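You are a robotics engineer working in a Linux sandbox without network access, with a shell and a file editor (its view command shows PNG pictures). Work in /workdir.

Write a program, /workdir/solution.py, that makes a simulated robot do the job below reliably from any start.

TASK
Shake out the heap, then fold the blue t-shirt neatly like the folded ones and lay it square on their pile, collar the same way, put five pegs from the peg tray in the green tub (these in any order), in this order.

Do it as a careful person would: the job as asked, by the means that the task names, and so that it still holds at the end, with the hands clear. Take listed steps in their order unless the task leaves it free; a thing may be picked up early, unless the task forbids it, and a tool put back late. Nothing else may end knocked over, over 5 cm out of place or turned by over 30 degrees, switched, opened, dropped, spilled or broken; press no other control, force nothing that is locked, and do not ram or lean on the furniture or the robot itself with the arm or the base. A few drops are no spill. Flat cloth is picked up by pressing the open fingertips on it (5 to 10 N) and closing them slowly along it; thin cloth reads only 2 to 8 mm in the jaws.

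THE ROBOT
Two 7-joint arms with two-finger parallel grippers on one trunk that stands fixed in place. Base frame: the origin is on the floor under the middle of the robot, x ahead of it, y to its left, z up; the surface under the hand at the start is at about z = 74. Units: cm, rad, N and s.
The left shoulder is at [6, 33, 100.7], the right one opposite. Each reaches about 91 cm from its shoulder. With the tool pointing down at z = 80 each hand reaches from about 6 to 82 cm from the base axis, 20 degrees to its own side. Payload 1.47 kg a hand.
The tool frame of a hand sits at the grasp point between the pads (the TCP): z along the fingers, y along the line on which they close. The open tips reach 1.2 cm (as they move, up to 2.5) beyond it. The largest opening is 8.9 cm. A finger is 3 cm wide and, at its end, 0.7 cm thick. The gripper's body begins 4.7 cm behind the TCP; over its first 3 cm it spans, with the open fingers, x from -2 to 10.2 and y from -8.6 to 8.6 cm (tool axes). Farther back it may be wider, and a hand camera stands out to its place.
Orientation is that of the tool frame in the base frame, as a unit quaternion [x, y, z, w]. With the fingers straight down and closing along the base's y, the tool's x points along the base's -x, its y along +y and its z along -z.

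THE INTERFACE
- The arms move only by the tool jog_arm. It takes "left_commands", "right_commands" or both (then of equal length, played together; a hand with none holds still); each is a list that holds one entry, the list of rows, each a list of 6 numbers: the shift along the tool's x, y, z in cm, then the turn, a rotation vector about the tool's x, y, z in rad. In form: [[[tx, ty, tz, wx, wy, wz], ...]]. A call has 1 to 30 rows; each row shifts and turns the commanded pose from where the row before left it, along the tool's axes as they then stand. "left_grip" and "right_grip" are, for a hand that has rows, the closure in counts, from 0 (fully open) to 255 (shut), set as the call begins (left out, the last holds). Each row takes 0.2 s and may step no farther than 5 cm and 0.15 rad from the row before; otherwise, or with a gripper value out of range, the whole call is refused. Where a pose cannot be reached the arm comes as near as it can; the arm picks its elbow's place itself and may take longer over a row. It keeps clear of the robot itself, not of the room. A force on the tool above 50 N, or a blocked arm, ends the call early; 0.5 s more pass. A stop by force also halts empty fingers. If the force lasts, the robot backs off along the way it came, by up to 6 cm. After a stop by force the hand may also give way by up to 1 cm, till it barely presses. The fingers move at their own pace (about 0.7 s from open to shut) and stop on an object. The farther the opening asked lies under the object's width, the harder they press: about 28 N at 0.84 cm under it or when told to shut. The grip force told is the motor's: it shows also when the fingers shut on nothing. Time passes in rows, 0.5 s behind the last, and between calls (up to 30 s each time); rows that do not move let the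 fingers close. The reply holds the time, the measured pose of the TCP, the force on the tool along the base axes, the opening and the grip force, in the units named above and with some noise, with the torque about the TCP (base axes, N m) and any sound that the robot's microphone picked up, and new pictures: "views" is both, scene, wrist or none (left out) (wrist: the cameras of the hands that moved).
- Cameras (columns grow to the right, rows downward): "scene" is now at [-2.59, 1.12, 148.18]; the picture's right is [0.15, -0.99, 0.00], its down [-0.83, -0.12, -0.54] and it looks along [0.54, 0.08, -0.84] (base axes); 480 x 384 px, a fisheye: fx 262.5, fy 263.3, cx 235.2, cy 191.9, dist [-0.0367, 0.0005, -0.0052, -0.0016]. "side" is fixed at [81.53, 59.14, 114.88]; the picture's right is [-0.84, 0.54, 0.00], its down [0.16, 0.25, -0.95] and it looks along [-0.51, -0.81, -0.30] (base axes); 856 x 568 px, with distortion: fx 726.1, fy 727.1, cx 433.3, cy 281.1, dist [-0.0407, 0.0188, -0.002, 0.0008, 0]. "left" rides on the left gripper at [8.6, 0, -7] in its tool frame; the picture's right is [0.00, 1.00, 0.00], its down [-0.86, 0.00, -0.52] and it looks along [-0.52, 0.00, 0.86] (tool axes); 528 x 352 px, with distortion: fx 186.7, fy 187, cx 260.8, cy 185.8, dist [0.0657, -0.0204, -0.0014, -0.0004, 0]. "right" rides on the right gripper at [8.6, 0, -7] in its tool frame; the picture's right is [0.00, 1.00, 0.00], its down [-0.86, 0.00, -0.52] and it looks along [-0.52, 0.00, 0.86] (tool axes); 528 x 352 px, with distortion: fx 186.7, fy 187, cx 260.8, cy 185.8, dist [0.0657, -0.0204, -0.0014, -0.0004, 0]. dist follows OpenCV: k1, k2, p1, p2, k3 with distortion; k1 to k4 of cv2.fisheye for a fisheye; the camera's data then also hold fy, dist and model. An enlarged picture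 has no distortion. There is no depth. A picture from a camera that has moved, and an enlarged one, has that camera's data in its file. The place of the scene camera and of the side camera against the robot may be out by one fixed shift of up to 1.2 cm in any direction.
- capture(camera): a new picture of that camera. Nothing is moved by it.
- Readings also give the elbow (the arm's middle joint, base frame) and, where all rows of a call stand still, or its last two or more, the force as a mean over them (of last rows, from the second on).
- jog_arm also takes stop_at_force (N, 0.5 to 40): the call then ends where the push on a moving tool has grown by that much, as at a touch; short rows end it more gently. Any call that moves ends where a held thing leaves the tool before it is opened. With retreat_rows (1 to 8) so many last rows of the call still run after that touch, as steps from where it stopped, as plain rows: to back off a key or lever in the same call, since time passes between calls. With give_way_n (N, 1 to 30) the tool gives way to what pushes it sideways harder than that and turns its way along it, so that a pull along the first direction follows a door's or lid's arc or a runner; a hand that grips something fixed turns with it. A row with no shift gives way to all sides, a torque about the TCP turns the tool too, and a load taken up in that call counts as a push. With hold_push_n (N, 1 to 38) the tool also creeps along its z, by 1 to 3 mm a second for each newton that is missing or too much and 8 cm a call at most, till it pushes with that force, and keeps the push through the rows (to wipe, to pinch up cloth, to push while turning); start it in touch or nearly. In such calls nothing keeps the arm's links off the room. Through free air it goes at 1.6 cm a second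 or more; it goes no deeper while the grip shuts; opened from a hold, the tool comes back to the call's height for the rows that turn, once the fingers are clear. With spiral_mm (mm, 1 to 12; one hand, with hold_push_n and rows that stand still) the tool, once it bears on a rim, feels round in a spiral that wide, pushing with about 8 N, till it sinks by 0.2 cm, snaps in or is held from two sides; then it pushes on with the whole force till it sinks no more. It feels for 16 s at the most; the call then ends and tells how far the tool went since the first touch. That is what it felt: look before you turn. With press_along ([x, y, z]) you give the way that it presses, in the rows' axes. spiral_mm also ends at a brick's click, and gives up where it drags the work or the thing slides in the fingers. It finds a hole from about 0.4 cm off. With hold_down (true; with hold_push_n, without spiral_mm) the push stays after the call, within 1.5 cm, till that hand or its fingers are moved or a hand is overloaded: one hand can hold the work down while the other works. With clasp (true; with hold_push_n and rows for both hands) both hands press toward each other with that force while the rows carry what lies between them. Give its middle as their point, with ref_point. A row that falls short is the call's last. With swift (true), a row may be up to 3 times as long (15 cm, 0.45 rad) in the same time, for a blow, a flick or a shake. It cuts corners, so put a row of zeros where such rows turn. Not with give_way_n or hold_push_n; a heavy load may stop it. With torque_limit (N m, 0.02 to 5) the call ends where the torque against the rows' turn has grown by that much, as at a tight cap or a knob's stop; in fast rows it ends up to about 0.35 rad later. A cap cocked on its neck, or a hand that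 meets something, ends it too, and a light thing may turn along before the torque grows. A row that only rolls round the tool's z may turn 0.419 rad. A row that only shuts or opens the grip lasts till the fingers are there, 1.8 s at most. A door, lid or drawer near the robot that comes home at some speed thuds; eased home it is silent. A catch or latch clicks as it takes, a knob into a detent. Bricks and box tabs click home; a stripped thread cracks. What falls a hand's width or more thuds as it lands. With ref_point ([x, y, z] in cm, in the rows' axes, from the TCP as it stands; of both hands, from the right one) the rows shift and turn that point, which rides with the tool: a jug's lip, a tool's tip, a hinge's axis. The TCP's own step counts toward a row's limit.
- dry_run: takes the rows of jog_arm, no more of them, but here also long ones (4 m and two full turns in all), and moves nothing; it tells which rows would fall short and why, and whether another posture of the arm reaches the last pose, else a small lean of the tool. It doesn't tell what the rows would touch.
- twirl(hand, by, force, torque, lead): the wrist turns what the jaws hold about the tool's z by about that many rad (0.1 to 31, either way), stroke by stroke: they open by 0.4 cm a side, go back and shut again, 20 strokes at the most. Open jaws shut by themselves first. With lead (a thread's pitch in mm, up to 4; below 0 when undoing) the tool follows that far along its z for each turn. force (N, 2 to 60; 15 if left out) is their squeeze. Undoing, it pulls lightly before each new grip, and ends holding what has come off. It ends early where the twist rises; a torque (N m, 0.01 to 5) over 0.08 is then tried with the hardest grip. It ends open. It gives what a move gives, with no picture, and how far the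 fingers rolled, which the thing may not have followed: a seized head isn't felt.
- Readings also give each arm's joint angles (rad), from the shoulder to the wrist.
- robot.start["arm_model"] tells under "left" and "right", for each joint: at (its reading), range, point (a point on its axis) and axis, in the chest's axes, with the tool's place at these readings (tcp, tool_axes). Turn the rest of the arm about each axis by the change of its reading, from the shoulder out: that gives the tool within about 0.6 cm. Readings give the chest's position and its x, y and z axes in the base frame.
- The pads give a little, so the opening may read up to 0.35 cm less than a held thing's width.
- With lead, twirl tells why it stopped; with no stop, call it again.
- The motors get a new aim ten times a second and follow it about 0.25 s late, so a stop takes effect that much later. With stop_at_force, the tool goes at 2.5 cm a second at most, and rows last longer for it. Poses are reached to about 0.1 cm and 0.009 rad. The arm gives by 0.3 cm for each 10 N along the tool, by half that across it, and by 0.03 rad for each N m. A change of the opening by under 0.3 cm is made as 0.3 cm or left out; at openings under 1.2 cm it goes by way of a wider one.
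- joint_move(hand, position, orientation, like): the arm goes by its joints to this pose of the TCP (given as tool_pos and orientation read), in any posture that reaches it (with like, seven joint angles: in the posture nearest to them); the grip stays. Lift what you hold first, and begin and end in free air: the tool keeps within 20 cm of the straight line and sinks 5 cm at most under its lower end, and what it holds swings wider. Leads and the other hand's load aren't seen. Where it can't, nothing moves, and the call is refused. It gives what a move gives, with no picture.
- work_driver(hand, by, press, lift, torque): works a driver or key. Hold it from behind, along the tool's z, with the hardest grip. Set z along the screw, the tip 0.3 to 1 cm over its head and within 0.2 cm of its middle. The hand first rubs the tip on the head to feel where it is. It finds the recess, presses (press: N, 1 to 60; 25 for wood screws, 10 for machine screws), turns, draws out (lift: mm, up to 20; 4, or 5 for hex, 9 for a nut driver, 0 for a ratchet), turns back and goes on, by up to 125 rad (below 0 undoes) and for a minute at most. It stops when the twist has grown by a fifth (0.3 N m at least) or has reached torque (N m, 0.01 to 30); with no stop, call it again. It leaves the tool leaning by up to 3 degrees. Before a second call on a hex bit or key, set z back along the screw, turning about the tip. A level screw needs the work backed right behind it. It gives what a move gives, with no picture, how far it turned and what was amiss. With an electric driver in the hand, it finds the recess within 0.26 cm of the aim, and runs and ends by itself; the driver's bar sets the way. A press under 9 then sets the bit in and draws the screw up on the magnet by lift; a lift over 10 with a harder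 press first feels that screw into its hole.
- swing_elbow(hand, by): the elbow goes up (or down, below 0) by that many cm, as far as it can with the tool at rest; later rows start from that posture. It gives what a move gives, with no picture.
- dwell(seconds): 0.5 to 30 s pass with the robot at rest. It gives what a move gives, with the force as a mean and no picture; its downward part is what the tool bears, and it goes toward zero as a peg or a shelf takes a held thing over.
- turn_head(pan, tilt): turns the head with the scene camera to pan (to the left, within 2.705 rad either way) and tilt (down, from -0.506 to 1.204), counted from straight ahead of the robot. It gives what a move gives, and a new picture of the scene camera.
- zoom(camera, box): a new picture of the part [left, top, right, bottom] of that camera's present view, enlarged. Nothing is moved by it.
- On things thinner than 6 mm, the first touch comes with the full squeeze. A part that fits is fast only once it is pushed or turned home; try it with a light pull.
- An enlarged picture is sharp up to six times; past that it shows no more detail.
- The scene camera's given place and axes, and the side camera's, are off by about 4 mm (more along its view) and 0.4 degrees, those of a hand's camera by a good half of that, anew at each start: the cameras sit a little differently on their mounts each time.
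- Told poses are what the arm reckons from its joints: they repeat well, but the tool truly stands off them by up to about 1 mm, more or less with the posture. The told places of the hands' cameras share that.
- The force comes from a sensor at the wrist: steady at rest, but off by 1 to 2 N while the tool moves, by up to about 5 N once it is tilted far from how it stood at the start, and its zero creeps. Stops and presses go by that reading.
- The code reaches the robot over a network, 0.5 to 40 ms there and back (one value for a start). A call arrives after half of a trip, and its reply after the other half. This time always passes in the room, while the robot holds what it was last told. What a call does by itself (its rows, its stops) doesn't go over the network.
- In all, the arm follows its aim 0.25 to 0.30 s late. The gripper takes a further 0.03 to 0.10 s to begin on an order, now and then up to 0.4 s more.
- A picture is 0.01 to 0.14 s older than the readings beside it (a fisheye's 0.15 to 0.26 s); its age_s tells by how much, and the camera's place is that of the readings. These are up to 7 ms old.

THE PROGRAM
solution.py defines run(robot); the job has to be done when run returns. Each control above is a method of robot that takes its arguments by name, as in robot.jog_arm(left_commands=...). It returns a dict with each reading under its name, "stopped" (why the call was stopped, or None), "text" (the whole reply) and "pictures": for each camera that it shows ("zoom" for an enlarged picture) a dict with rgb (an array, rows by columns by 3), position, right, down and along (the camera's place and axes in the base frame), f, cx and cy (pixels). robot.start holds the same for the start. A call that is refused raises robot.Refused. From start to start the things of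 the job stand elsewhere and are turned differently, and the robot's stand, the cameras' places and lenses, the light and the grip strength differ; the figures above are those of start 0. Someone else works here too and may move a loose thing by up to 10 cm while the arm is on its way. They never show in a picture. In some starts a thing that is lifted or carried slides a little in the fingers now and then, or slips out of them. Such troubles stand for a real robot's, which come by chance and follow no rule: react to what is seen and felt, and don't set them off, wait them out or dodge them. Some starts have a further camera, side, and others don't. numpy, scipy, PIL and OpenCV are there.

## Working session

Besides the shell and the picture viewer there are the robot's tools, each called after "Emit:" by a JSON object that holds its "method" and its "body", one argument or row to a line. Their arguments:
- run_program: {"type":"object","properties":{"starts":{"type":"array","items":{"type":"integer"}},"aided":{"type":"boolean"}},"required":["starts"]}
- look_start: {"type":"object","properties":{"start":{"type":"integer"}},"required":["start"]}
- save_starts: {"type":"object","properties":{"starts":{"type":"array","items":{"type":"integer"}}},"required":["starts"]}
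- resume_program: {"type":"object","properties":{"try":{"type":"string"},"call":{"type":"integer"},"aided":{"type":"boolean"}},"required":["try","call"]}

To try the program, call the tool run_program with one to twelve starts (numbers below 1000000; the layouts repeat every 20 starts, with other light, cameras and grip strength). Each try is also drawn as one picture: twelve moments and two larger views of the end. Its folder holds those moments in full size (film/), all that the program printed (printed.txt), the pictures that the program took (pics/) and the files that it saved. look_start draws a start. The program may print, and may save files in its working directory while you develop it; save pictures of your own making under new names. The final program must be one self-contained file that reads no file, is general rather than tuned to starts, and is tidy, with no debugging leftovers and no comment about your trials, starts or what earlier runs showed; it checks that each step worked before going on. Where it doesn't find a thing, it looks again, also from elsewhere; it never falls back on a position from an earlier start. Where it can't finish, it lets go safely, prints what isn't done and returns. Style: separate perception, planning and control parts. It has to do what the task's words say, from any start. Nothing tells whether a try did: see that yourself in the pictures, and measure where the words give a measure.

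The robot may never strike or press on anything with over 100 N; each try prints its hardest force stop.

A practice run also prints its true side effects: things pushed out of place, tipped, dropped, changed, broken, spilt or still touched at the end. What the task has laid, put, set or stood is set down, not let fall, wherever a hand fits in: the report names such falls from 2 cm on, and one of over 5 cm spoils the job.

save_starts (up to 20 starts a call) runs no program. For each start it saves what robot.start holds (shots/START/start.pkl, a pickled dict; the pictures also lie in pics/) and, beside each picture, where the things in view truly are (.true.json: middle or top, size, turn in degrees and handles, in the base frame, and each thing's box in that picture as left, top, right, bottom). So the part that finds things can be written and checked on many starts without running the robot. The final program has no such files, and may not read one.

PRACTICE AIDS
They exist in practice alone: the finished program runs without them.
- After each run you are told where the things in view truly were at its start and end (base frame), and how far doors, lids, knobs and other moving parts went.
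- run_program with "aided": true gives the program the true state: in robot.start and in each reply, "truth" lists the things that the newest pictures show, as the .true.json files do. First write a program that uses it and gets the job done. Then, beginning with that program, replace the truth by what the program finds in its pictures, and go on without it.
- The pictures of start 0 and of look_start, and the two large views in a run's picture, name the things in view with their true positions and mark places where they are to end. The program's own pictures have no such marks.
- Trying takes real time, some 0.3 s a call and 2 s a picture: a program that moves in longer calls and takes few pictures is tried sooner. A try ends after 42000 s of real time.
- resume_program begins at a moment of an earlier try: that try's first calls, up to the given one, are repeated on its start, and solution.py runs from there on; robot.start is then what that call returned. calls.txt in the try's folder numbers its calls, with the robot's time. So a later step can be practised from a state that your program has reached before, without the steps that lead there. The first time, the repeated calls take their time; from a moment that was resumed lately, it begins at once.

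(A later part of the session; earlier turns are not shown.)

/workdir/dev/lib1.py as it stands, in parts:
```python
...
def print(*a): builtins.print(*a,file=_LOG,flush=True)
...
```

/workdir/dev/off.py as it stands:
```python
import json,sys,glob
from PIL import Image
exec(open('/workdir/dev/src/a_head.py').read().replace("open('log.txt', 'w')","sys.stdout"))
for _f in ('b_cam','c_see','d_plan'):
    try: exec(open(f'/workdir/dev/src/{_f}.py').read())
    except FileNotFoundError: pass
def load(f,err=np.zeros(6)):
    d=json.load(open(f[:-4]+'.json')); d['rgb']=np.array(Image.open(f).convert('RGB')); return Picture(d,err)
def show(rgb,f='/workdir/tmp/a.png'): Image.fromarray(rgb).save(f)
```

```bash
cd /workdir; sed -n 1,330p dev/src/f_job.py
```

```text
# --------------------------------------------------------------------- job

PEGS = 5
SLOTS = (-2.6, 2.6, 0, -1.3, 1.3)  # where the pegs go, across the tub
FRONT_CONTRAST = 0.02
ALLOWANCE = vec(1.0, 1.3)  # the creases are set this much farther apart than the pile is long and wide
TAB = 3.9               # how much of the pinched edge falls outward as the shirt is let go on the pile
OVERHANG = 2.2          # how far the shirt may reach beyond the pile
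COLLAR_OFFSET = 3.6     # how far its neckline may lie off the middle
LAST_ATTEMPT = 1200     # the latest time at which the shirt is begun anew, in s

VARIANTS = [(0, 10.0), (1, 11.0), (0, 11.5), (1, 12.5)]  #DEV

class Job:
    """The steps of the task."""

    def __init__(self, robot):
        self.arms = Arms(robot)
        self.room, self.stacked = None, False
        self.strokes = []  # those by which the linen tray has left its place
        self.slant, self.near = 1, 11.0
        self.slant, self.near = VARIANTS[int(abs(robot.start['right_tool_pos'][0]) * 100) % 4]; log('VARIANT', self.slant, self.near)  #DEV

    @property
    def middle(self):
        return plan_middle(self.room)

    # looking

    def search(self, hand, find, name):
        """Looks for a thing with the head, then with a hand's camera from several places."""
        side = SIDE[hand]
        thing = find(self.arms.zoom(Box((48, side * 42), 0, (52, 70)).corners()))
        for spot in ((48, side * 36), (66, side * 33), (48, 5), (68, side * 5)):
            if not thing:
                self.arms.take_posture({hand: aim(spot, 106)})
                thing = find(self.arms.capture(hand))
        if not thing:
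            raise Trouble(name + " can't be found")
        return thing

    def home_in(self, hand, find, name, guess, z, ahead=0.0, tolerance=2.5):
        """Brings a hand over a thing and finds it with that hand's camera, until it is where it was expected."""
        for _ in range(6):
            goal = {hand: aim(guess.at(ahead, 0), z, guess.yaw)}
            if hand in self.arms.holding or norm(self.arms.tip(hand)[:2] - guess.origin) < 12:
                self.arms.lift(goal)
                self.arms.move(goal)
            else:
                self.arms.take_posture(goal)
            picture = self.arms.capture(hand)
            thing = find(picture, window(guess.origin, norm(guess.size) / 2 + 11))
            if thing and norm(thing.origin - guess.origin) < tolerance and abs(wrap(thing.yaw - guess.yaw, np.pi)) < 0.3:
                return thing, picture
            guess = thing or self.search(hand, lambda picture: find(picture, WHOLE_TABLE), name)
        raise Trouble(name + " can't be made out")

    def see_pile(self, guess, top, right=-np.inf):
        """The pile and its tray, as far as they lie to the left of a y."""
        self.arms.still(["left"], jaws=8)
        find = lambda picture, box: find_pile(picture, top - 0.3, (*box[:2], max(box[2], right), box[3]))
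        pile, picture = self.home_in("left", find, "the pile", guess, top + 27, ahead=6)
        return pile, find_linen_tray(picture, pile)

    def see(self, z=TABLE + 0.6, wide=False):
        """The loose shirt as it lies now."""
        half = 62 if wide else 39
        picture = self.arms.zoom([self.middle.at(-6, half), self.middle.at(-6, -half), self.middle.at(72, 0)])
        return Cloth(picture, self.room, self.arms.links(), z)

    def survey(self):
        """Finds the things on the table with the hands' cameras and sets the head's camera right by them."""
        arms = self.arms
        arms.park()
        arms.look()
        pile = self.search("left", lambda picture: find_pile(picture, TABLE + 3), "the pile")
        arms.take_posture({"left": aim(pile.origin, TABLE + 22)})
        arms.move({"left": aim(pile.origin, TABLE + 13)}, jaws={"left": 0})
        arms.move({"left": aim(pile.origin, TABLE + 1)}, stop_at_force=3)
        top = arms.tip("left")[2]
        arms.move({"left": aim(pile.origin, TABLE + 16)})
        pile, tray = self.see_pile(pile, top)
        seen = find_pile(arms.zoom(Box(pile.origin, 0, (52, 48)).corners()), top - 0.3, window(pile.origin, 28))
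        shift = outline_shift(arms.view, seen.outline, pile.outline) if seen else np.zeros(2)
        anchors = [(vec(*pile.at(8, 4) + shift, top), vec(*pile.at(8, 4), top))] if seen else []

        row = Box.around(np.vstack([peg.corners() for peg in self.search("right", find_pegs, "the pegs")]))
        arms.take_posture({"right": aim(row.origin + [1, 3], TABLE + 22)})
        picture = arms.capture("right")
        pegs = find_pegs(picture, window(row.origin, 24), 0.1) or self.search("right", find_pegs, "the pegs")
        peg_tray = find_peg_tray(picture, pegs)
        tub = self.search("right", find_tub, "the tub")
        tub = self.home_in("right", find_tub, "the tub", tub, TABLE + 20, tolerance=4)[0]
        arms.park(["right"])
        seen = find_pegs(arms.zoom(Box(peg_tray.origin, 0, (30, 34)).corners()), window(peg_tray.origin, 18), 0.1)
        if len(seen) == len(pegs):
            anchors.append([vec(*np.mean([peg.origin for peg in some], 0), PEG_LEVEL) for some in (seen, pegs)])
        if anchors:
            arms.mount_error = find_mount_error(arms.view, *np.array(anchors).transpose(1, 0, 2))
        arms.park()
        edge = find_table_edge(arms.zoom(Box((25, 8), 0, (30, 44)).corners()), 8)
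        self.room = Room(edge, pile, top, tray, peg_tray, tub, len(pegs))
        log('survey edge', edge, 'top', top, 'pile', pile, 'tray', tray, 'pegs', peg_tray, 'tub', tub, 'middle', self.middle, 'lane', plan_lane(self.room))  #DEV
        log('   anchors', [a - b for a, b in anchors], arms.mount_error[:3], np.degrees(arms.mount_error[3:]))  #DEV

    # shaking out

    def trail(self, hand):
        """Shakes the shirt from one hand and draws it out on the table, so that what hung lowest lies nearest."""
        arms, side = self.arms, SIDE[hand]
        start = Frame((self.room.edge, min(self.middle.origin[1], 5) if hand == "left" else self.middle.origin[1]), 0)
        at = lambda frame, u, v, z: {hand: aim(frame.at(u, side * v), TABLE + z)}
        arms.move({hand: arms.shifted(hand, z=10)}, at(self.middle, 22, 4, 50), at(self.middle, 19, 4, 78))
        arms.shake(vec(0, 0, 11), 3)
        arms.note('hang')  #DEV
        arms.move(at(start, 9, 1, 77), at(self.middle, 28, 7, 50), at(self.middle, 48, 11, 33),
                  at(self.middle, 55, 13, 20), step=4)

    def pinch_anywhere(self):
        """A pinch at a tip of the shirt or, if it has been put there, on top of the pile."""
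        room = self.room
        try:
            return pinch_sideways(self.see(wide=True), room)
        except Trouble:
            if not self.strokes:
                raise
        return Pinch("left", room.pile.at(-8, 0), room.pile.v, opening=6.5, z=room.top + 2)

    def take_ends(self):
        """Picks the heap up by a tip, and with the other hand by the end farthest from that. Gives that other hand."""
        arms, first = self.arms, self.pinch_anywhere()
        arms.pinch([first])
        self.trail(first.hand)
        arms.note('trailed')  #DEV
        second = pinch_farthest(OTHER[first.hand], self.see(), self.room, arms.tip(first.hand)[:2])
        arms.pinch([second])
        return second.hand

    def shake_open(self, offset=(0, 0)):
        """Holds the shirt up taut, shakes it and lays it down away from the robot, without letting go."""
        arms, frame = self.arms, Frame(self.middle.origin + offset, 0)
        half = np.clip(arms.span() / 2 - 2, 12, 21)
        arms.move({hand: arms.shifted(hand, z=6) for hand in SIDE}, abreast(frame, 22, half, TABLE + 40),
                  abreast(frame, 19, half, HANG))
        arms.tighten(2.4, 4)
        half = arms.span() / 2 - 0.9
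        arms.move(abreast(frame, 19, half, HANG))
        arms.shake(vec(9, 0, 6), 2)
        arms.note('two-hand hang')  #DEV
        arms.move(abreast(frame, 8, half, HANG), abreast(frame, 8, half, HANG - 10), abreast(frame, 34, half, TABLE + 33),
                  abreast(frame, 51, min(half, 24), TABLE + 13), abreast(frame, 54, min(half, 21), TABLE + 5), step=4)
        arms.note('laid')  #DEV

    def take_hem(self, keeper=None):
        """Shakes the shirt open and regrasps it, round by round, until the hands have the corners of its hem.

        The keeper is the hand that has one of them. Once the other has a sleeve, the keeper takes the second sleeve,
        and held by both sleeves the shirt shows its whole hem.
        """
        arms, offset = self.arms, np.zeros(2)
        for _ in range(7):
            if time.time() - _T0 > 5800: raise Trouble('DEV front end took too long')  #DEV
            self.shake_open(offset)
            cloth, held = self.see(), (arms.tip("left") + arms.tip("right"))[:2] / 2
            corners = find_hem(cloth, held)
            pinches = corners and pinch_hem(corners, cloth, self.room, self.slant)
            log('   next', 'HEM' if pinches else 'hem out of reach' if corners else 'lowest' if not keeper else 'sleeve' if hung_by_sleeve(cloth, held, OTHER[keeper]) else 'neck', 'keeper', keeper, hem_side(cloth, held))  #DEV
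            if pinches:
                arms.release(SIDE)
                return arms.pinch(pinches)
            if corners and not offset.any():
                offset = np.clip(self.middle.at(19, 0) - np.mean(list(corners.values()), 0), [-4, -8], [4, 8])
                continue
            keeper, offset = keeper and (hem_side(cloth, held) or keeper), np.zeros(2)
            if not keeper:
                pinch = pinch_lowest(cloth, self.room, held)
                keeper = pinch.hand
            elif hung_by_sleeve(cloth, held, OTHER[keeper]):
                pinch, keeper = pinch_below(keeper, cloth, self.room, held), None
            else:
                pinch = pinch_below(OTHER[keeper], cloth, self.room, held)
            arms.release([pinch.hand])
            arms.pinch([pinch])
        raise Trouble("the shirt's hem did not come out")

    def hang_by_hem(self, lane):
        """Lifts the shirt by its hem, pulls that straight and shakes it. Gives half the distance between the hands."""
        arms, foot, inward = self.arms, Frame((self.room.edge, lane.origin[1]), 0), self.slant * QUARTER
        now = wrap(bearing(arms.tip("left") - arms.tip("right")) - QUARTER)
        half, centre = np.clip(arms.span() / 2 - 1, 17, 20.5), (arms.tip("left") + arms.tip("right"))[:2] / 2
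        arms.move({hand: arms.shifted(hand, z=7) for hand in SIDE},
                  abreast(Frame((centre + foot.at(22, 0)) / 2, now / 2), 0, half, TABLE + 26, inward),
                  abreast(foot, 22, half, TABLE + 45, inward), abreast(foot, 20, half, HANG, inward))
        arms.tighten(3.6, 1.6, widest=50)
        half = arms.span() / 2 - 0.25
        arms.move(abreast(foot, 20, half, HANG, inward))
        arms.shake(vec(9, 0, 7), 2)
        arms.note('hem hang')  #DEV
        return half

    def lay_out(self, lane, half):
        """Lays the upper part of the shirt, held by its hem, along the lane."""
        end, inward = min(53, 85 - lane.origin[0]), self.slant * QUARTER
        self.arms.move(abreast(lane, 1, half, HANG, inward), abreast(lane, 2, half, HANG - 6, inward),
                       abreast(lane, end, half, TABLE + 14, self.slant * 1.05), step=3.5)
        self.arms.note('hem lay')  #DEV

    def front_is_up(self, body):
        picture = self.arms.zoom(Box(body.at(6, 0), 0, (26, 30)).corners())
        contrast = find_scoop(picture, body, TABLE + 0.8, 2)[0]
        t = self.arms.truth(); front = t and t['own_corners'][0][1] < t['own_corners'][1][1]; log('   FACING', f'{contrast:.4f}', 'truth front', front)  #DEV
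        return contrast > FRONT_CONTRAST

    def change_hands(self, lane, half):
        """Turns the hanging shirt round: lays its hem down sideways and takes each corner with the other hand."""
        arms, foot, k = self.arms, Frame((self.room.edge, lane.origin[1]), 0), self.slant
        end = Frame((self.room.edge + 5.5 + half, max(self.room.free_strip()[0] + 8, -7)), -QUARTER)
        arms.move(abreast(foot, 43, half, TABLE + 31, k * QUARTER), abreast(foot, 24, half, HANG - 6, k * QUARTER))
        arms.move(abreast(Frame(end.at(-20, -3), -0.3), 0, half, TABLE + 52, k * QUARTER),
                  abreast(Frame(end.at(-26, -1), -0.9), 0, half, TABLE + 37, k * QUARTER),
                  abreast(end, -28, half, TABLE + 25, k * QUARTER), abreast(end, -8, half, TABLE + 8, k * 1.0),
                  abreast(end, -3, half, TABLE + 3, k * 0.8), abreast(end, 0, half, TABLE + 2.4, k * 0.8), step=3.5)
        arms.note('sideways')  #DEV
        arms.release(SIDE, dict.fromkeys(SIDE, 2 * end.u))
        arms.park()
        cloth, self.slant = self.see(), 1
        corners = {hand: cloth.tip(end.u - side * end.v, end.at(1.5, -side * (half + 0.5)), 6) for hand, side in SIDE.items()}
        pinches = all(corner is not None for corner in corners.values()) and pinch_hem(corners, cloth, self.room, 1)
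        if not pinches:
            raise Trouble("the hem's corners can't be reached")
        arms.pinch(pinches)

    def spread(self):
        """Shakes the heap out and lays the shirt on its front, still held by its hem. Gives its frame."""
        wanted = lane = plan_lane(self.room)
        self.take_hem(self.take_ends())
        failures, corrected = 0, False
        for _ in range(8):
            if time.time() - _T0 > 7200: raise Trouble('DEV front end took too long')  #DEV
            half = self.hang_by_hem(lane)
            if failures >= 2:
                log('   not the hem, half', half)  #DEV
                self.take_hem()
                failures = 0
                continue
            if half < 19:
                log('   not the hem: narrow', half)  #DEV
                self.change_hands(lane, max(half, 17))
                failures += 1
                continue
            self.lay_out(lane, half)
            body = find_body(self.see(), lane)
            if body is None:
                failures += 1
                lane = Frame(wanted.at(2 * (failures % 2), 0), 0)
            elif self.front_is_up(body):
                self.change_hands(lane, half)
            elif has_room(self.room, body) or corrected and body.origin[0] > self.room.edge - 0.5:
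                return body
            else:
                miss = (wanted.origin - body.origin) * [1, 0.8]
                lane, corrected = Frame(lane.origin + np.clip(miss, [0, -5], [4, 5]), 0), True
                log('   no room, lane', lane)  #DEV
        raise Trouble("the shirt did not come to lie flat")

    # folding

    def follow(self, flap, within=2.0):
        """Looks where the shirt has slid to while the hands have a flap. Gives its outline, unless the arms hide it."""
        with suppress(Trouble):
            cloth = self.see(TABLE + 1)
            if flap.rest is not None:
                flap.shirt = track(cloth, flap.shirt, flap.rest, within)
            return cloth

    def turn_over(self, flap, corrections):
        """Carries a raised flap over, draws it on until the crease is in its place, and lets it go."""
        arms = self.arms
        arms.move(flap.aims(0, 0.85), flap.aims(-0.55, 0.5), flap.aims(-1, 0.12), step=2.4)
        for _ in range(corrections):
            cloth = self.follow(flap)
            beyond = cloth and flap.overshoot(cloth)
            log('   overshoot', beyond, 'further', flap.further, 'tension', arms.tension())  #DEV
            if not beyond or max(beyond.values()) < 0.45 and min(beyond.values()) > -1:
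                break
            again = bool(min(beyond.values()) < -1)
            for hand, error in beyond.items():
                flap.further[hand] += np.clip(1.7 * error, -8, 8) - 2 * again if again else np.clip(1.7 * error, -0.5, 8)
            if max(flap.further.values()) > 7:
                raise Trouble("a crease does not come to its place")
            flap.slacken(np.clip(0.2 * (arms.tension() - 3), 0, 1))
            arms.move(*[flap.aims(-0.3, 0.6), flap.aims(0.15, 0.85), flap.aims(-0.55, 0.5)] * again,
                      flap.aims(-1, 0.12), step=2)
        arms.move(flap.aims(-1, 0), step=1.5)
        arms.release(SIDE, dict.fromkeys(SIDE, -2.2 * flap.crease.u), 2.2)
        arms.park()

    def fold_across(self, body, length):
        """Folds the hem, which the hands hold, back to the shoulders."""
        arms, flap = self.arms, Flap(body, Frame((length, 0), 0), (-19, 19), 8)
        for hand, side in SIDE.items():
            flap.hold(hand, body.at(DROP, body.local(arms.tip(hand)[:2])[1]), body.yaw - side * self.slant * 1.05, turns=self.slant)
        flap.slacken(1.1)
        arms.move(flap.aims(0.4, 0.65), step=2.5)
        self.turn_over(flap, corrections=5)
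        arms.note('crossed')  #DEV
        return flap.shirt

    def see_folded(self, guess, across):
        """The shirt that is folded to its length: its outline, its frame and that length."""
        cloth = self.see(TABLE + 1)
        frame = find_folded(cloth, guess, across)
        length = np.nanmedian([cloth.reach(frame, 0, 1, v) for v in np.linspace(*across, 7)])
        log('   folded', frame, 'length', length, [cloth.reach(frame, 0, 1, v) for v in (20, 12, 0, -12, -20)], 'left', [cloth.reach(frame, 1, 1, u) for u in range(4, 36, 5)], 'right', [cloth.reach(frame, 1, -1, u) for u in range(4, 36, 5)])  #DEV
        if not abs(length - self.room.pile.size[0] - 1.3) < 3:
            raise Trouble("the shirt is not folded to its length")
        return cloth, frame, length

    def pinch_flap(self, cloth, frame, length, hand, offset):
        """Pinches the side that lies toward a hand: that hand at its far corner, the other one at its sleeve."""
        side, outline = SIDE[hand], frame.local(cloth.points)
        end = np.nanmin([cloth.reach(frame, 0, 1, side * 19), length + 2])
        corner = pinch_side(hand, side, frame, cloth, self.room, np.arange(end - 2.4, end - 9, -0.5),
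                            yaw=frame.yaw, opening=4.4, z=TABLE + 0.3)
        sleeve = pinch_shoulder(OTHER[hand], side, frame, cloth, self.room, opening=4.4, lean=0.5)
        self.arms.pinch([sleeve, corner])
        flap = Flap(frame, Frame((0, side * offset), side * QUARTER), sorted((-side * 7, -side * (length - 2))), 2,
                    rest=outline[side * outline[:, 1] < 3])
        flap.hold(hand, corner.point - 1.8 * corner.outward, *corner.aim[3:5])
        flap.hold(sleeve.hand, sleeve.point, *sleeve.aim[3:5])
```

```bash
cd /workdir; sed -n 330,680p dev/src/f_job.py
```

```text
        flap.hold(sleeve.hand, sleeve.point, *sleeve.aim[3:5])
        return flap

    def draw_sleeve_out(self, flap):
        """Draws the right sleeve outward until the shirt begins to follow."""
        arms, before = self.arms, flap.crease
        outward = unit(before.u + 0.25 * flap.shirt.u)
        arms.move({"left": arms.shifted("left", z=3.5), "right": arms.shifted("right", z=0.6)})
        level = flap.shirt.local(arms.tip("left")[:2])[0]
        start = flap.shirt.at(level, 0)
        for _ in range(4):
            goal = arms.shifted("left", 2 * outward)
            if (goal[:2] - start) @ before.u > 33 or norm(goal[:2] - SHOULDER["left"][:2]) > REACH + 2:
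                break
            arms.move({"left": goal}, step=1)
            self.follow(flap)
            if (flap.shirt.at(level, 0) - start) @ before.u > 0.4:
                break
        flap.hold("left", arms.tip("left")[:2] + 0.5 * before.u, *arms.aims["left"][3:5])
        arms.note('sleeve out'); log('   places', flap.places)  #DEV

    def slide_right(self, flap, shift):
        """Draws the whole shirt to the right by its raised flap."""
        flat = flap.aims(1, 0)
        raised = lambda by: {hand: goal + vec(0, -by, 8, 0, 0, 0) for hand, goal in flat.items()}
        self.arms.move(raised(-3.5), raised(shift - 2.8), step=1.6)
        flap.shirt = Frame(flap.shirt.origin - [0, shift], flap.shirt.yaw)
        self.arms.note('slid'); log('   shift', shift, 'expected', flap.shirt)  #DEV
        self.follow(flap, 5)

    def fold_right(self, frame, offset):
        """Folds the right side in, with its sleeve, at an offset from the collar's middle."""
        flap = self.pinch_flap(*self.see_folded(frame, (-18, 18)), "right", offset)
        self.draw_sleeve_out(flap)
        flap.slacken(0.6)
        shift = plan_slide(self.room, flap.shirt)
        if shift > 1.5:
            self.slide_right(flap, shift)
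        else:
            self.arms.move(flap.aims(0.8, 0.4), step=2.2)
        flap.slacken(1.3, ["right"])
        self.turn_over(flap, corrections=5)
        self.arms.note('side right')  #DEV
        return flap.shirt

    def fold(self, frame):
        """Folds the shirt to the size of the pile. Gives its frame, and the offset and the slope of its right edge."""
        length, width = self.room.pile.size + ALLOWANCE
        offset = width / 2 - TAB
        frame = self.fold_right(self.fold_across(frame, length), offset - 0.7)
        cloth, frame, length = self.see_folded(frame, (-2, 19))
        edge = find_edge(cloth, frame, 1, -1, np.arange(8.0, 32))
        log('   right edge', edge)  #DEV
        if not edge or abs(edge[0] + 12 * edge[1] - offset) > 4 or abs(edge[1]) > 0.2:
            raise Trouble("the first side did not stay folded")
        flap = self.pinch_flap(cloth, frame, length, "left", width / 2)
        flap.slacken(1)
        self.arms.move(flap.aims(0.8, 0.4), step=2.2)
        self.turn_over(flap, corrections=0)
        self.arms.note('side left')  #DEV
        return frame, edge

    # stacking

    def see_packet(self, frame):
        """The outline and the rectangle of the folded shirt."""
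        cloth = self.see(TABLE + 1)
        packet = find_packet(cloth, frame)
        log('   packet', packet, 'collar', packet and find_collar(cloth, frame, 5), 'gap', packet and packet.gap(cloth.points).max())  #DEV
        if not packet or np.any(np.abs(packet.size - self.room.pile.size - [1.3, 0]) > [3, 7]):
            raise Trouble("the shirt is not folded to the size of the pile")
        return cloth, packet

    def see_tray(self):
        room = self.room
        room.pile, room.tray = self.see_pile(room.pile, room.top + 1.5 * self.stacked)
        log('   pile', room.pile, 'tray', room.tray)  #DEV

    def slide_tray(self, grip, way):
        """Slides the linen tray, with its pile, along a way. Tells whether the fingers kept their hold on its rim."""
        arms, room = self.arms, self.room
        tray = end = room.tray
        rim = lambda frame, z: on_rim(frame, tray.size[1], grip, TABLE + z)
        holds = lambda: 0.25 < arms.opening("left") < 0.8 and arms.tip("left")[2] < TABLE + 1
        arms.take_posture(rim(tray, 15))
        arms.move(rim(tray, 3.5), jaws={"left": 2.2})
        arms.move(rim(tray, 0.55), step=2, stop_at_force=5)
        arms.still(["left"], jaws=0)
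        arms.note('rim')  #DEV
        arrived = holds()
        if arrived:
            arrived = arms.move(*[rim(frame, 0.55) for frame in between([tray] + way)], step=1, stop_at_force=25) and holds()
            hand = Frame(arms.tip("left")[:2], arms.aims["left"][3])
            end = Frame(hand.at(-grip[0], -grip[1] * tray.size[1] / 2), hand.yaw)
            arms.note('slid tray'); log('   torque', arms.state['left_wrist_torque'], arrived, arms.state['stopped'])  #DEV
        room.tray = Box(end.origin, end.yaw, tray.size)
        room.pile = Box(end.at(*tray.local(room.pile.origin)), end.yaw + room.pile.yaw - tray.yaw, room.pile.size)
        arms.still(["left"], jaws=2.2)
        arms.move(rim(end, 5), rim(end, 14))
        return arrived

    def stroke(self, grip, way):
        """Brings the linen tray to the end of a way, with a new look and a new grip where it does not follow."""
        room = self.room
        for _ in range(4):
            passed = np.argmin([norm(frame.origin - room.tray.origin) + 20 * abs(frame.yaw - room.tray.yaw) for frame in way])
            if self.slide_tray(grip, way[min(passed + 1, len(way) - 1):]):
                return
            self.see_tray()
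            if norm(room.tray.origin - way[-1].origin) < 3 and abs(room.tray.yaw - way[-1].yaw) < 0.2:
                return
        raise Trouble("the linen tray did not come along")

    def bring_pile(self, cloth):
        """Brings the pile beside the folded shirt, to where both hands reach it, with its collar to the left."""
        self.see_tray()
        limit = cloth.points[:, 1].max()
        for grip, way in plan_tray_strokes(self.room, limit):
            self.strokes.append((grip, way))
            self.stroke(grip, way)
        self.room.pile = self.see_pile(self.room.pile, self.room.top, limit + 3)[0]
        log('   pile', self.room.pile, 'tray', self.room.tray)  #DEV

    def pinch_packet(self, frame, slope):
        """Pinches the folded shirt's right edge through all its layers. Gives a frame along that edge and the places."""
        self.arms.park()
        cloth, packet = self.see_packet(frame)
        length = packet.size[0]
        points = {hand: packet.at(u, 1.6 - cloth.reach(packet, 1, -1, u, 1.5))
                  for hand, u in (("left", self.near - length / 2), ("right", length / 2 - 3))}
        if np.isnan(list(points.values())).any():
            raise Trouble("the folded shirt's edge is not in sight")
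        edge = Frame((points["left"] + points["right"]) / 2, packet.yaw + slope / 2)
        base = Frame(edge.at(edge.local(packet.origin)[0], 0), edge.yaw)
        self.arms.pinch([Pinch(hand, point, -base.v, base.yaw, 5.6, z=TABLE + 0.5) for hand, point in points.items()])
        return base, {hand: base.local(point) for hand, point in points.items()}

    def lay_on_pile(self, places, neck):
        """Lays the shirt, which hangs from its right edge, on the pile in an S: the left flap, then the rest over it.

        The neck hangs so far below the fingertips.
        """
        arms, pile, top = self.arms, self.room.pile, self.room.top
        base, half = Frame(pile.at(0.3, 0), pile.yaw - np.pi), (pile.size + ALLOWANCE)[1] / 2
        end = half - TAB + np.clip((neck - half + TAB) / 2, -1.2, 1.2)
        turning, height = -half - 1, end + half + 1.5
        hold = lambda v, z, lag=0.3, hanging=True: along_edge(base, places, v, top + z, lag, hanging)
        arms.move(hold(turning + 45 - height, 45), step=2)
        arms.still(SIDE, 3)
        arms.note('above'); log('   neck', neck, 'end', end, places); self.shot(top + 22)  #DEV
        arms.move(hold(turning, height), step=1.5)
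        arms.note('turning'); self.shot(top + 12)  #DEV
        arms.move(hold(end - 6, 8.2, 0.15, False), hold(end, 2.2, 0, False), step=1.5)
        arms.note('put'); self.shot(top + 3)  #DEV
        arms.release(SIDE, opening=2.6)
        self.stacked = True
        arms.move(hold(end + 3.5, 4.2, 0, False), hold(half + 2, 12, 0, False), step=1.2)

    def stack(self, frame, edge):
        """Lifts the folded shirt by its right edge and lays it on the pile, which turns its front up."""
        self.bring_pile(self.see_packet(frame)[0])
        offset, slope = edge
        base, places = self.pinch_packet(frame, slope)
        self.arms.move(along_edge(base, places, 2, TABLE + 7),
                       along_edge(Frame(base.at(-2, 11), -0.3), places, 0, TABLE + 25),
                       along_edge(Frame((46, base.origin[1] + 20), -1), places, 0, TABLE + 46, 0.15), step=2)
        self.arms.note('packet hang'); self.shot(TABLE + 25)  #DEV
        self.lay_on_pile(places, offset + 11 * slope - 0.2)

    def shot(self, z):  #DEV
        arms = self.arms; c = (arms.tip('left') + arms.tip('right')) / 2; h = max(c[2] - z, 6)  #DEV
        p = arms.view.project(np.array([(c[0] + a, c[1] + b, z + d) for a in (-22, 8) for b in (-22, 26) for d in (-h, h)]))  #DEV
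        arms.call('zoom', camera='scene', box=[int(x) for x in np.r_[np.clip(p.min(0), 0, (480, 384)), np.clip(p.max(0), 0, (480, 384))]])  #DEV
        with suppress(arms.robot.Refused): arms.call('capture', camera='side')  #DEV
    def inspect(self):
        """Looks at the stack from above its collar and from above its other half. Gives what is amiss, or None."""
        arms, pile, top = self.arms, self.room.pile, self.room.top
        arms.lift(SIDE)
        arms.park(["right"])
        arms.still(["left"], jaws=8)
        pictures = []
        for u in (9, -11):
            arms.take_posture({"left": aim(pile.at(u, 0), top + 27, pile.yaw)})
            pictures.append(arms.capture("left"))
        contrast, scoop = find_scoop(pictures[0], Frame(pile.at(pile.size[0] / 2, 0), pile.yaw + np.pi), top + 2, 8)
        beyond = max(find_overhang(picture, pile, top + 2, end) for picture, end in zip(pictures, (1, -1)))
        log('   STACK scoop', f'{contrast:.4f}', scoop, 'beyond', beyond)  #DEV
        arms.zoom(Box(pile.origin, 0, (50, 46)).corners()); arms.note('released'); log('     ', arms.truth(), [t for t in arms.reply.get('truth', []) if 'folded' in t['name']][:1])  #DEV
        with suppress(arms.robot.Refused): arms.call('capture', camera='side')  #DEV
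        if contrast < 0.6 * FRONT_CONTRAST or abs(scoop[1]) > COLLAR_OFFSET:
            return "the shirt's collar is not in the middle on top"
        return "the shirt does not lie square on the pile" if beyond > OVERHANG else None

    def clear_tray(self):
        """Lifts the shirt away from the linen tray, or off the pile, and sets it down in the middle."""
        pinch = self.pinch_anywhere()
        self.arms.pinch([pinch])
        self.stacked = False
        self.arms.move({pinch.hand: self.arms.shifted(pinch.hand, z=12)},
                       {pinch.hand: aim(self.middle.at(22, 18 * (pinch.hand == "left")), TABLE + 62)})
        self.let_go()

    def return_tray(self):
        while self.strokes:
            grip, way = self.strokes[-1]
            self.stroke(grip, way[::-1])
            self.strokes.pop()
        self.arms.park()

    # pegs

    def loose_pegs(self, picture, box=WHOLE_TABLE):
        """The pegs that are not in the tub, the one nearest to the middle of a window first."""
        pegs = find_pegs(picture, box, 0.1 if box[1] - box[0] < 50 else 0.2)
        return sorted((peg for peg in pegs if self.room.tub.gap(peg.origin) > 0.5),
                      key=lambda peg: norm(peg.origin - [np.mean(box[:2]), np.mean(box[2:])]))

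    def see_pegs(self, closely):
        """The loose pegs as the head sees them; where it sees none, a hand's camera may look again."""
        arms, room = self.arms, self.room
        arms.park()
        picture = arms.zoom(Box(room.peg_tray.origin + [10, 8], 0, (52, 64)).corners())
        room.tub = find_tub(picture) or room.tub
        pegs = self.loose_pegs(picture)
        if closely and not pegs:
            with suppress(Trouble):
                return self.search("right", self.loose_pegs, "a peg")
        return pegs

    def move_peg(self, guess, slot):
        """Puts the loose peg that is nearest to a guess in the tub. Tells whether it got there."""
        arms, room = self.arms, self.room
        nearest = lambda picture, box: next(iter(self.loose_pegs(picture, box)), None)
        peg = self.home_in("right", nearest, "a peg", guess, TABLE + 12, tolerance=1.2)[0]
        arms.move({"right": aim(peg.origin, TABLE + 3.5, peg.yaw)}, jaws={"right": 3.2})
        arms.move({"right": aim(peg.origin, TABLE + 0.8, peg.yaw)}, step=1.5, stop_at_force=6)
        if arms.tip("right")[2] < TABLE + 1.6:
            arms.still(["right"], jaws=0.8)
        arms.note('peg')  #DEV
        if not 1.1 < arms.opening("right") < 2.3:
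            arms.still(["right"], jaws=3.2)
            return False
        arms.holding.add("right")
        room.tub = self.home_in("right", find_tub, "the tub", room.tub, TABLE + 13)[0]
        place = lambda z: {"right": aim(room.tub.at(0, slot), z, room.tub.yaw)}
        arms.move(place(TABLE + 5))
        arms.move(place(TABLE + 0.8), step=1.5, stop_at_force=3)
        arrived = arms.opening("right") > 1.1
        arms.note('in tub')  #DEV
        arms.release(["right"], opening=2.6)
        arms.lift(["right"])
        return arrived

    def put_pegs(self):
        """Puts five pegs in the tub, with a look before each and after the last."""
        done = 0
        for _ in range(3 * PEGS):
            loose = self.see_pegs(closely=done < PEGS)
            log('   loose pegs', len(loose), 'done', done)  #DEV
            done = min(done, max(self.room.pegs, PEGS) - len(loose))
            if done >= PEGS or not loose:
                break
            try:
                done += self.move_peg(loose[0], SLOTS[max(done, 0)])
            except Trouble:
                log('TROUBLE peg', sys.exc_info()[1])  #DEV
                self.let_go()
        self.arms.park()
        if done < PEGS:
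            raise Trouble("not all five pegs are known to lie in the tub")

    # the whole

    def let_go(self):
        """Sets down what the hands still hold, in the middle of the table, and puts them aside."""
        arms = self.arms
        for _ in range(3):
            try:
                arms.holding = {hand for hand in arms.holding if 0.1 < arms.opening(hand) < 2.3}
                empty = set(SIDE) - arms.holding
                if empty:
                    arms.release(empty, opening=3)
                    arms.park(empty)
                if any(arms.tip(hand)[2] > TABLE + 4 for hand in arms.holding):
                    half = min(arms.span() / 2, 14) if len(arms.holding) == 2 else 0
                    z = max(arms.tip(hand)[2] for hand in arms.holding)
                    for u, height in ((22, max(z, TABLE + 20)), (40, TABLE + 16), (44, TABLE + 3)):
                        aims = abreast(self.middle, u, half, height)
                        arms.move({hand: np.r_[aims[hand][:3], arms.aims[hand][3], 0, 0] for hand in arms.holding})
                if arms.holding:
                    arms.release(arms.holding, opening=3)
                return arms.park()
            except Trouble:
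                log('TROUBLE let_go', sys.exc_info()[1])  #DEV
                continue

    def shirt(self):
        """Shakes out, folds and stacks the shirt, and begins anew if that goes wrong. Gives what is amiss, or None."""
        amiss = None
        for _ in range(5):
            if time.time() - _T0 > 3000: break  #DEV
            if self.arms.state["clock"] > LAST_ATTEMPT:
                break
            try:
                if self.strokes:
                    self.clear_tray()
                    self.return_tray()
                self.stack(*self.fold(self.spread()))
                amiss = self.inspect()
                if not amiss:
                    break
                log('AMISS', amiss)  #DEV
            except Trouble as trouble:
                amiss = str(trouble)
                log('TROUBLE', amiss); self.arms.note('trouble'); self.arms.call('capture', camera='scene')  #DEV
                self.let_go()
        return amiss

    def attempt(self, step):
        """Does a step. Where it can't be done, lets go and gives the reason."""
        try:
            step()
        except Trouble as trouble:
            self.let_go()
            return str(trouble)
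        return None

    def do(self):
        """Does the whole task. Gives what is not done."""
        lost = self.attempt(self.survey)
        if lost:
            return [lost, "the shirt is not folded", "the pegs are not in the tub"]
        undone = [self.shirt()]
        if self.attempt(self.return_tray):
            undone.append("the linen tray is not back in its place")
        if not self.stacked:
            undone.append("the shirt is not on the pile, and so the pegs are left in their tray")
        else:
            undone.append(self.attempt(self.put_pegs))
        return [reason for reason in undone if reason]


def run(robot):
    job = Job(robot)
    for reason in job.do():
        print("Not done:", reason)
    job.arms.note('end')  #DEV
_run = run  #DEV
def run(robot):  #DEV
    try: _run(robot)  #DEV
    except Exception: import traceback; log(traceback.format_exc()); print(traceback.format_exc())  #DEV
```

```bash
cd /workdir; for d in runs/035_start* runs/036_start*; do echo "$d $(grep -m1 -E '^   pinch' $d/log.txt | cut -c1-120) $(grep -m1 -A1 -E '\] shut' $d/log.txt | tail -1 | cut -c1-150)"; done; cat tmp/z4.py; ls runs/036_start7 runs/036_start7/pics | head -60
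```

```text
runs/035_start21    pinch [['right', array([50. ,  7.3]), -15.92, 0.0, 0.07]]       hem [[45.2, 18.8, 74.5], [55.8, 21.2, 74.2]] slv [[47.4, 7.3, 76.7], [47.7, 25.7, 74.1]] neck [65.6, 16.0, 74.5] open 0.12 top 88.2
runs/035_start22    pinch [['right', array([50.1,  7.1]), -13.6, 0.0, 0.07]]       hem [[45.2, 18.8, 74.5], [55.8, 21.2, 74.2]] slv [[47.4, 7.7, 77.4], [47.7, 25.6, 74.1]] neck [65.6, 16.0, 74.5] open 0.12 top 88.1
runs/035_start24    pinch [['right', array([63.2, 27.5]), 38.01, 0.66, -0.21]]       hem [[65.8, 16.0, 74.5], [55.3, 13.3, 74.2]] slv [[64.4, 28.3, 75.2], [63.3, 9.2, 74.1]] neck [45.4, 18.3, 74.5] open 0.11 top 87.6
runs/035_start25    pinch [['right', array([44.7,  2.2]), -16.95, 0.0, 0.07]]       hem [[40.2, 13.8, 74.5], [50.8, 16.2, 74.2]] slv [[42.3, 2.6, 77.1], [42.7, 20.6, 74.1]] neck [60.6, 11.0, 74.5] open 0.12 top 88.2
runs/035_start27    pinch [['right', array([58.2, 17.7]), 9.29, 0.14, -0.22]]       hem [[60.8, 6.1, 74.5], [50.3, 3.3, 74.2]] slv [[59.0, 18.0, 76.7], [58.3, -0.8, 74.1]] neck [40.4, 8.3, 74.5] open 0.11 top 88.4
runs/035_start28    pinch [['right', array([63.1, 22.5]), 33.73, 0.44, -0.17]]       hem [[65.8, 11.1, 74.5], [55.3, 8.3, 74.2]] slv [[64.0, 23.4, 75.9], [63.3, 4.2, 74.1]] neck [45.4, 13.3, 74.5] open 0.11 top 88.4
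runs/035_start31    pinch [['right', array([50.2, -8.2]), -15.46, 0.0, 0.07]]       hem [[45.2, 3.8, 74.5], [55.8, 6.2, 74.2]] slv [[47.6, -7.5, 77.4], [47.7, 10.6, 74.1]] neck [65.6, 0.9, 74.5] open 0.12 top 88.2
runs/035_start33    pinch [['right', array([49.9, -2.6]), -15.1, 0.0, 0.07]]       hem [[45.2, 8.8, 74.5], [55.8, 11.3, 74.2]] slv [[47.4, -2.3, 75.9], [47.7, 15.7, 74.1]] neck [65.6, 6.1, 74.5] open 0.12 top 88.1
runs/035_start34    pinch [['right', array([62.7, 27.2]), 38.16, 0.61, -0.19]]       hem [[65.8, 16.0, 74.5], [55.3, 13.3, 74.2]] slv [[64.1, 28.4, 76.2], [63.3, 9.2, 74.1]] neck [45.4, 18.3, 74.5] open 0.11 top 87.6
runs/035_start35    pinch [['right', array([50.1,  7.3]), -13.07, 0.0, 0.07]]       hem [[45.2, 18.8, 74.5], [55.8, 21.3, 74.2]] slv [[47.4, 7.4, 76.9], [47.7, 25.6, 74.1]] neck [65.6, 16.1, 74.5] open 0.12 top 88.2
runs/035_start36    pinch [['right', array([45. , -2.6]), -15.61, 0.0, 0.07]]       hem [[40.2, 8.8, 74.5], [50.8, 11.3, 74.2]] slv [[42.4, -2.5, 76.9], [42.7, 15.7, 74.1]] neck [60.6, 6.1, 74.5] open 0.12 top 88.2
runs/035_start37    pinch [['right', array([58.2, 27.7]), 39.29, 0.46, -0.17]]       hem [[60.8, 16.0, 74.5], [50.3, 13.3, 74.2]] slv [[59.4, 28.7, 74.7], [58.3, 9.2, 74.1]] neck [40.4, 18.3, 74.5] open 0.11 top 88.4
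runs/036_start0    pinch [['right', array([63.2, 22.4]), 33.58, 0.44, -0.17]]       hem [[65.8, 11.0, 74.5], [55.3, 8.3, 74.2]] slv [[64.5, 23.5, 75.4], [63.3, 4.2, 74.1]] neck [45.4, 13.3, 74.5] open 0.11 top 88.4
runs/036_start12    pinch [['right', array([49.8,  7.1]), -16.43, 0.0, 0.07]]       hem [[45.1, 18.8, 74.5], [55.7, 21.1, 74.2]] slv [[47.4, 7.5, 76.7], [47.7, 25.7, 74.1]] neck [65.6, 15.9, 74.5] open 0.12 top 88.2
runs/036_start14    pinch [['right', array([63. , 27.7]), 38.22, 0.65, -0.21]]       hem [[65.8, 16.1, 74.5], [55.3, 13.3, 74.2]] slv [[64.3, 28.2, 75.0], [63.3, 9.2, 74.1]] neck [45.4, 18.3, 74.5] open 0.11 top 87.9
runs/036_start17    pinch [['right', array([58.3, 27.4]), 38.89, 0.45, -0.17]]       hem [[60.8, 16.0, 74.5], [50.3, 13.3, 74.2]] slv [[59.2, 28.5, 75.3], [58.3, 9.2, 74.1]] neck [40.4, 18.3, 74.5] open 0.11 top 88.4
runs/036_start21    pinch [['right', array([50.1,  7.3]), -15.53, 0.0, 0.07]]       hem [[45.1, 18.8, 74.5], [55.8, 21.2, 74.2]] slv [[47.5, 7.4, 77.2], [47.7, 25.7, 74.1]] neck [65.5, 15.9, 74.5] open 0.12 top 88.2
runs/036_start33    pinch [['right', array([49.5, -2.5]), -19.67, 0.0, 0.07]]       hem [[45.2, 8.8, 74.5], [55.8, 11.3, 74.2]] slv [[47.3, -1.8, 75.4], [47.7, 15.7, 74.1]] neck [65.6, 6.1, 74.5] open 0.11 top 88.2
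runs/036_start37    pinch [['right', array([58.3, 27.5]), 39.16, 0.46, -0.16]]       hem [[60.8, 16.0, 74.5], [50.3, 13.3, 74.2]] slv [[59.9, 28.6, 75.3], [58.3, 9.2, 74.1]] neck [40.4, 18.3, 74.5] open 0.11 top 88.4
runs/036_start4    pinch [['right', array([62.6, 27.5]), 38.33, 0.63, -0.19]]       hem [[65.8, 16.1, 74.5], [55.3, 13.3, 74.2]] slv [[64.5, 28.0, 75.1], [63.3, 9.2, 74.1]] neck [45.4, 18.3, 74.5] open 0.11 top 87.6
runs/036_start6    pinch [['right', array([58.1, 18. ]), 12.16, 0.15, -0.21]]       hem [[60.8, 6.1, 74.5], [50.3, 3.3, 74.2]] slv [[59.0, 18.3, 76.6], [58.3, -0.8, 74.1]] neck [40.4, 8.3, 74.5] open 0.11 top 88.4
runs/036_start7    pinch [['right', array([57.8, 17.5]), 6.28, 0.13, -0.23]]       hem [[60.8, 6.0, 74.5], [50.2, 3.4, 74.2]] slv [[59.3, 17.8, 76.7], [58.3, -0.8, 74.1]] neck [40.4, 8.5, 74.5] open 0.12 top 88.3
runs/036_start8    pinch [['right', array([63.3, 22.3]), 33.5, 0.44, -0.17]]       hem [[65.8, 11.1, 74.5], [55.3, 8.3, 74.2]] slv [[64.5, 23.4, 75.1], [63.3, 4.2, 74.1]] neck [45.4, 13.3, 74.5] open 0.11 top 88.4
runs/036_start9    pinch [['right', array([62.7, 27.2]), 38.08, 0.61, -0.2]]       hem [[65.8, 16.1, 74.5], [55.3, 13.3, 74.2]] slv [[64.6, 28.3, 75.4], [63.3, 9.2, 74.1]] neck [45.4, 18.3, 74.5] open 0.11 top 87.8
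exec(open('/workdir/dev/off.py').read()); exec(open('/workdir/dev/runs.py').read())
ims=[]
for k in sys.argv[1:]:
    d=f'/workdir/runs/036_start{k}'; zs,notes=parse(d); T=open(d+'/log.txt').read()
    var=[int(x) for x in re.findall(r'TRAIL (\d)',T)]; pts=[vec(*nums(x)) for x in re.findall(r'would pinch (.*)',T)]
    c=[z for z in zs if z['note'] and z['note']['tag']=='trailed' and z['call']-z['note']['call']<2]
    row=[np.zeros((230,200,3),np.uint8)]*4; s=''
    for n,(z,v,p) in enumerate(zip(c,var,pts)):
        y=plan_middle(z['room']).origin[1]; e=z['room'].edge
        im=topview(z,box=(e-5,e+41,y-22,y+18),cell=0.2); cv2.circle(im,z['px'](p),7,(255,255,0),1); cv2.putText(im,f'V{v} #{n}',(3,14),0,0.5,(255,0,0),1)
        row[v]=cv2.resize(im,(200,230)); t=z['note']['truth']; s+=f' V{v}#{n}: R {norm(t[0][:2]-p):4.1f} C {norm(t[3][:2]-p):4.1f} u {t[0][0]-e:4.1f};'
    ims+=row; print(k,s)
sheet(ims,8)
runs/036_start7:
calls.txt
film
film.png
log.txt
pics
printed.txt
solution.py

runs/036_start7/pics:
000_left.json
000_left.png
000_right.json
000_right.png
000_scene.json
000_scene.png
000_side.json
000_side.png
004_scene.json
004_scene.png
005_zoom.json
005_zoom.png
013_left.json
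013_left.png
014_zoom.json
014_zoom.png
015_zoom.json
015_zoom.png
018_right.json
018_right.png
019_zoom.json
019_zoom.png
021_right.json
021_right.png
024_right.json
024_right.png
026_zoom.json
026_zoom.png
028_zoom.json
028_zoom.png
029_zoom.json
029_zoom.png
043_zoom.json
043_zoom.png
050_zoom.json
050_zoom.png
057_zoom.json
057_zoom.png
064_zoom.json
064_zoom.png
070_zoom.json
070_zoom.png
071_zoom.json
071_zoom.png
074_left.json
074_left.png
```

```bash
cd /workdir; tail -12 runs/036_start7/log.txt | cut -c1-220; python3 -c "
from PIL import Image
a=Image.open('runs/036_start7/pics/071_zoom.png').convert('RGB'); b=Image.open('runs/036_start7/pics/074_left.png').convert('RGB')
import glob
f=sorted(glob.glob('runs/036_start7/film/*'))[-1]; print(f); c=Image.open(f).convert('RGB')
H=400
ims=[i.resize((int(i.width*H/i.height),H)) for i in (a,b,c)]
o=Image.new('RGB',(sum(i.width for i in ims),H)); x=0
for i in ims: o.paste(i,(x,0)); x+=i.width
o.save('tmp/a.png'); print(o.size)"
```

```text
      hem [[23.0, 4.3, 74.1], [39.4, -1.5, 75.4]] slv [[47.0, -21.0, 74.1], [33.9, 6.2, 74.1]] neck [57.9, -11.9, 75.4] open 0.21 top 83.6
Traceback (most recent call last):
  File "solution.py", line 1842, in run
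    for grip, way in strokes: slide(grip, way[1:], rise)
                              ~~~~~^^^^^^^^^^^^^^^^^^^^^
  File "solution.py", line 1823, in slide
    if not holds(): arms.note('no rim'); raise Trouble('no rim')
                                         ^^^^^^^^^^^^^^^^^^^^^^^
<run_path>.Trouble: no rim

[63 119.7s 1529] end L [37.5 35.7 76.6] 0.0 [-0.1 -0.3  0.4] R [ 42. -32. 102.] 3.97 [0.2 0.  0.1] j1j3 [-0.1  0.1] [0. 0.]
      hem [[23.0, 4.3, 74.1], [39.4, -1.5, 75.4]] slv [[47.0, -21.0, 74.1], [33.9, 6.2, 74.1]] neck [57.9, -11.9, 75.4] open 0.21 top 83.6
runs/036_start7/film/11_120s.png
(1640, 400)
```

View /workdir/tmp/a.png

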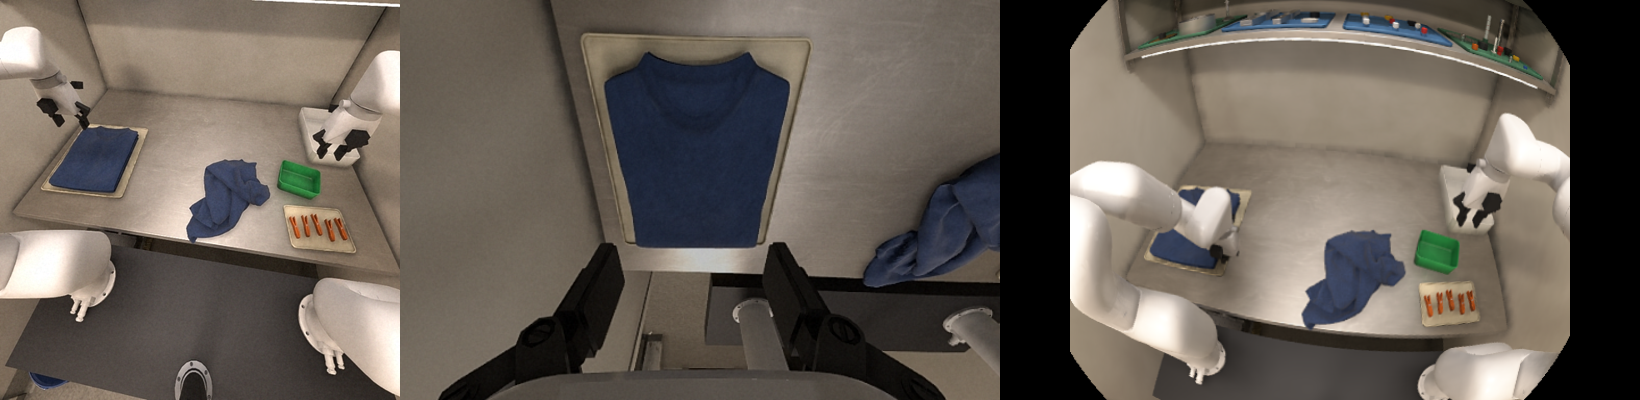

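```bash
cd /workdir; tail -8 runs/036_start7/calls.txt | cut -c1-400; cat runs/036_start7/printed.txt | tail; sed -n 1,60p dev/runs.py; cat dev/off.py | head -70
```

```text
56 111.5 s zoom
57 112.3 s jog_arm
58 113.7 s jog_arm
59 113.7 s capture
60 116.0 s joint_move
61 117.2 s jog_arm
62 118.5 s jog_arm
63 119.7 s jog_arm
# exec after off.py: parse a run folder
import re,ast
def nums(s): return [float(x) for x in re.findall(r'-?\d+\.?\d*(?:e-?\d+)?',s)]
def parse(d):
    L=open(d+'/log.txt').read().split('\n'); notes=[]; room=None; err=np.zeros(6)
    for i,l in enumerate(L):
        m=re.match(r'\[(\d+) ([\d.]+)s \d+\] (.*?) L (\[.*?\]) ([\d.]+) (\[.*?\]) R (\[.*?\]) ([\d.]+)',l)
        if m:
            n=dict(call=int(m[1]),tag=m[3],left=vec(*nums(m[4])),right=vec(*nums(m[7])),lo=float(m[5]),ro=float(m[8]),truth=None)
            if L[i+1].startswith('      hem'): n['truth']=np.array(nums(L[i+1].split('open')[0])).reshape(5,3)
            notes.append(n)
        if l.startswith('survey'):
            b=[Box(v[:2],np.radians(v[2]),v[3:]) for v in map(nums,re.findall(r'<(.*?)>',l)[:4])]; e=nums(l)[:2]
            room=Room(e[0],b[0],e[1],b[1],b[2],b[3])
        if l.startswith('   anchors'):
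            v=nums(l)[-6:]; err=np.r_[v[:3],np.radians(v[3:])]
    calls=[l.split() for l in open(d+'/calls.txt')]; zc=[int(c[0]) for c in calls if len(c)>3 and c[3]=='zoom']
    zs=sorted(glob.glob(d+'/pics/*zoom.png')); zc=zc[len(zc)-len(zs):]; out=[]
    for c,f in zip(zc,zs):
        prev=[n for n in notes if n['call']<=c]
        out.append(dict(call=c,file=f,note=prev[-1] if prev else None,err=err,room=room,start=int(d.split('start')[-1])))
    return out,notes
def topview(z,box=(18,98,-38,52),cell=0.27,marks=True,h=74.6):
    P=Plan(load(z['file'],z['err']),h,box,cell); im=np.ascontiguousarray((255*(P.rgb[::-1,::-1]/255.)**0.62).astype(np.uint8))
    px=lambda p:(int((box[3]-p[1])/cell),int((box[1]-p[0])/cell)); z['px']=px
    n=z['note']
    if marks and n and n['truth'] is not None and z['call']-n['call']<3:
        for p,c in zip(n['truth'],[(255,0,0),(255,120,0),(0,255,0),(0,255,255),(255,0,255)]): cv2.circle(im,px(p),3,c,-1)
    cv2.putText(im,f"s{z['start']} c{z['call']} {n['tag'] if n else ''}",(3,im.shape[0]-5),0,0.45,(255,255,0),1)
    return im
def sheet(ims,cols):
    ims=list(ims)
    while len(ims)%cols: ims.append(ims[0]*0)
    show(np.vstack([np.hstack(ims[i:i+cols]) for i in range(0,len(ims),cols)]))
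import json,sys,glob
from PIL import Image
exec(open('/workdir/dev/src/a_head.py').read().replace("open('log.txt', 'w')","sys.stdout"))
for _f in ('b_cam','c_see','d_plan'):
    try: exec(open(f'/workdir/dev/src/{_f}.py').read())
    except FileNotFoundError: pass
def load(f,err=np.zeros(6)):
    d=json.load(open(f[:-4]+'.json')); d['rgb']=np.array(Image.open(f).convert('RGB')); return Picture(d,err)
def show(rgb,f='/workdir/tmp/a.png'): Image.fromarray(rgb).save(f)
```

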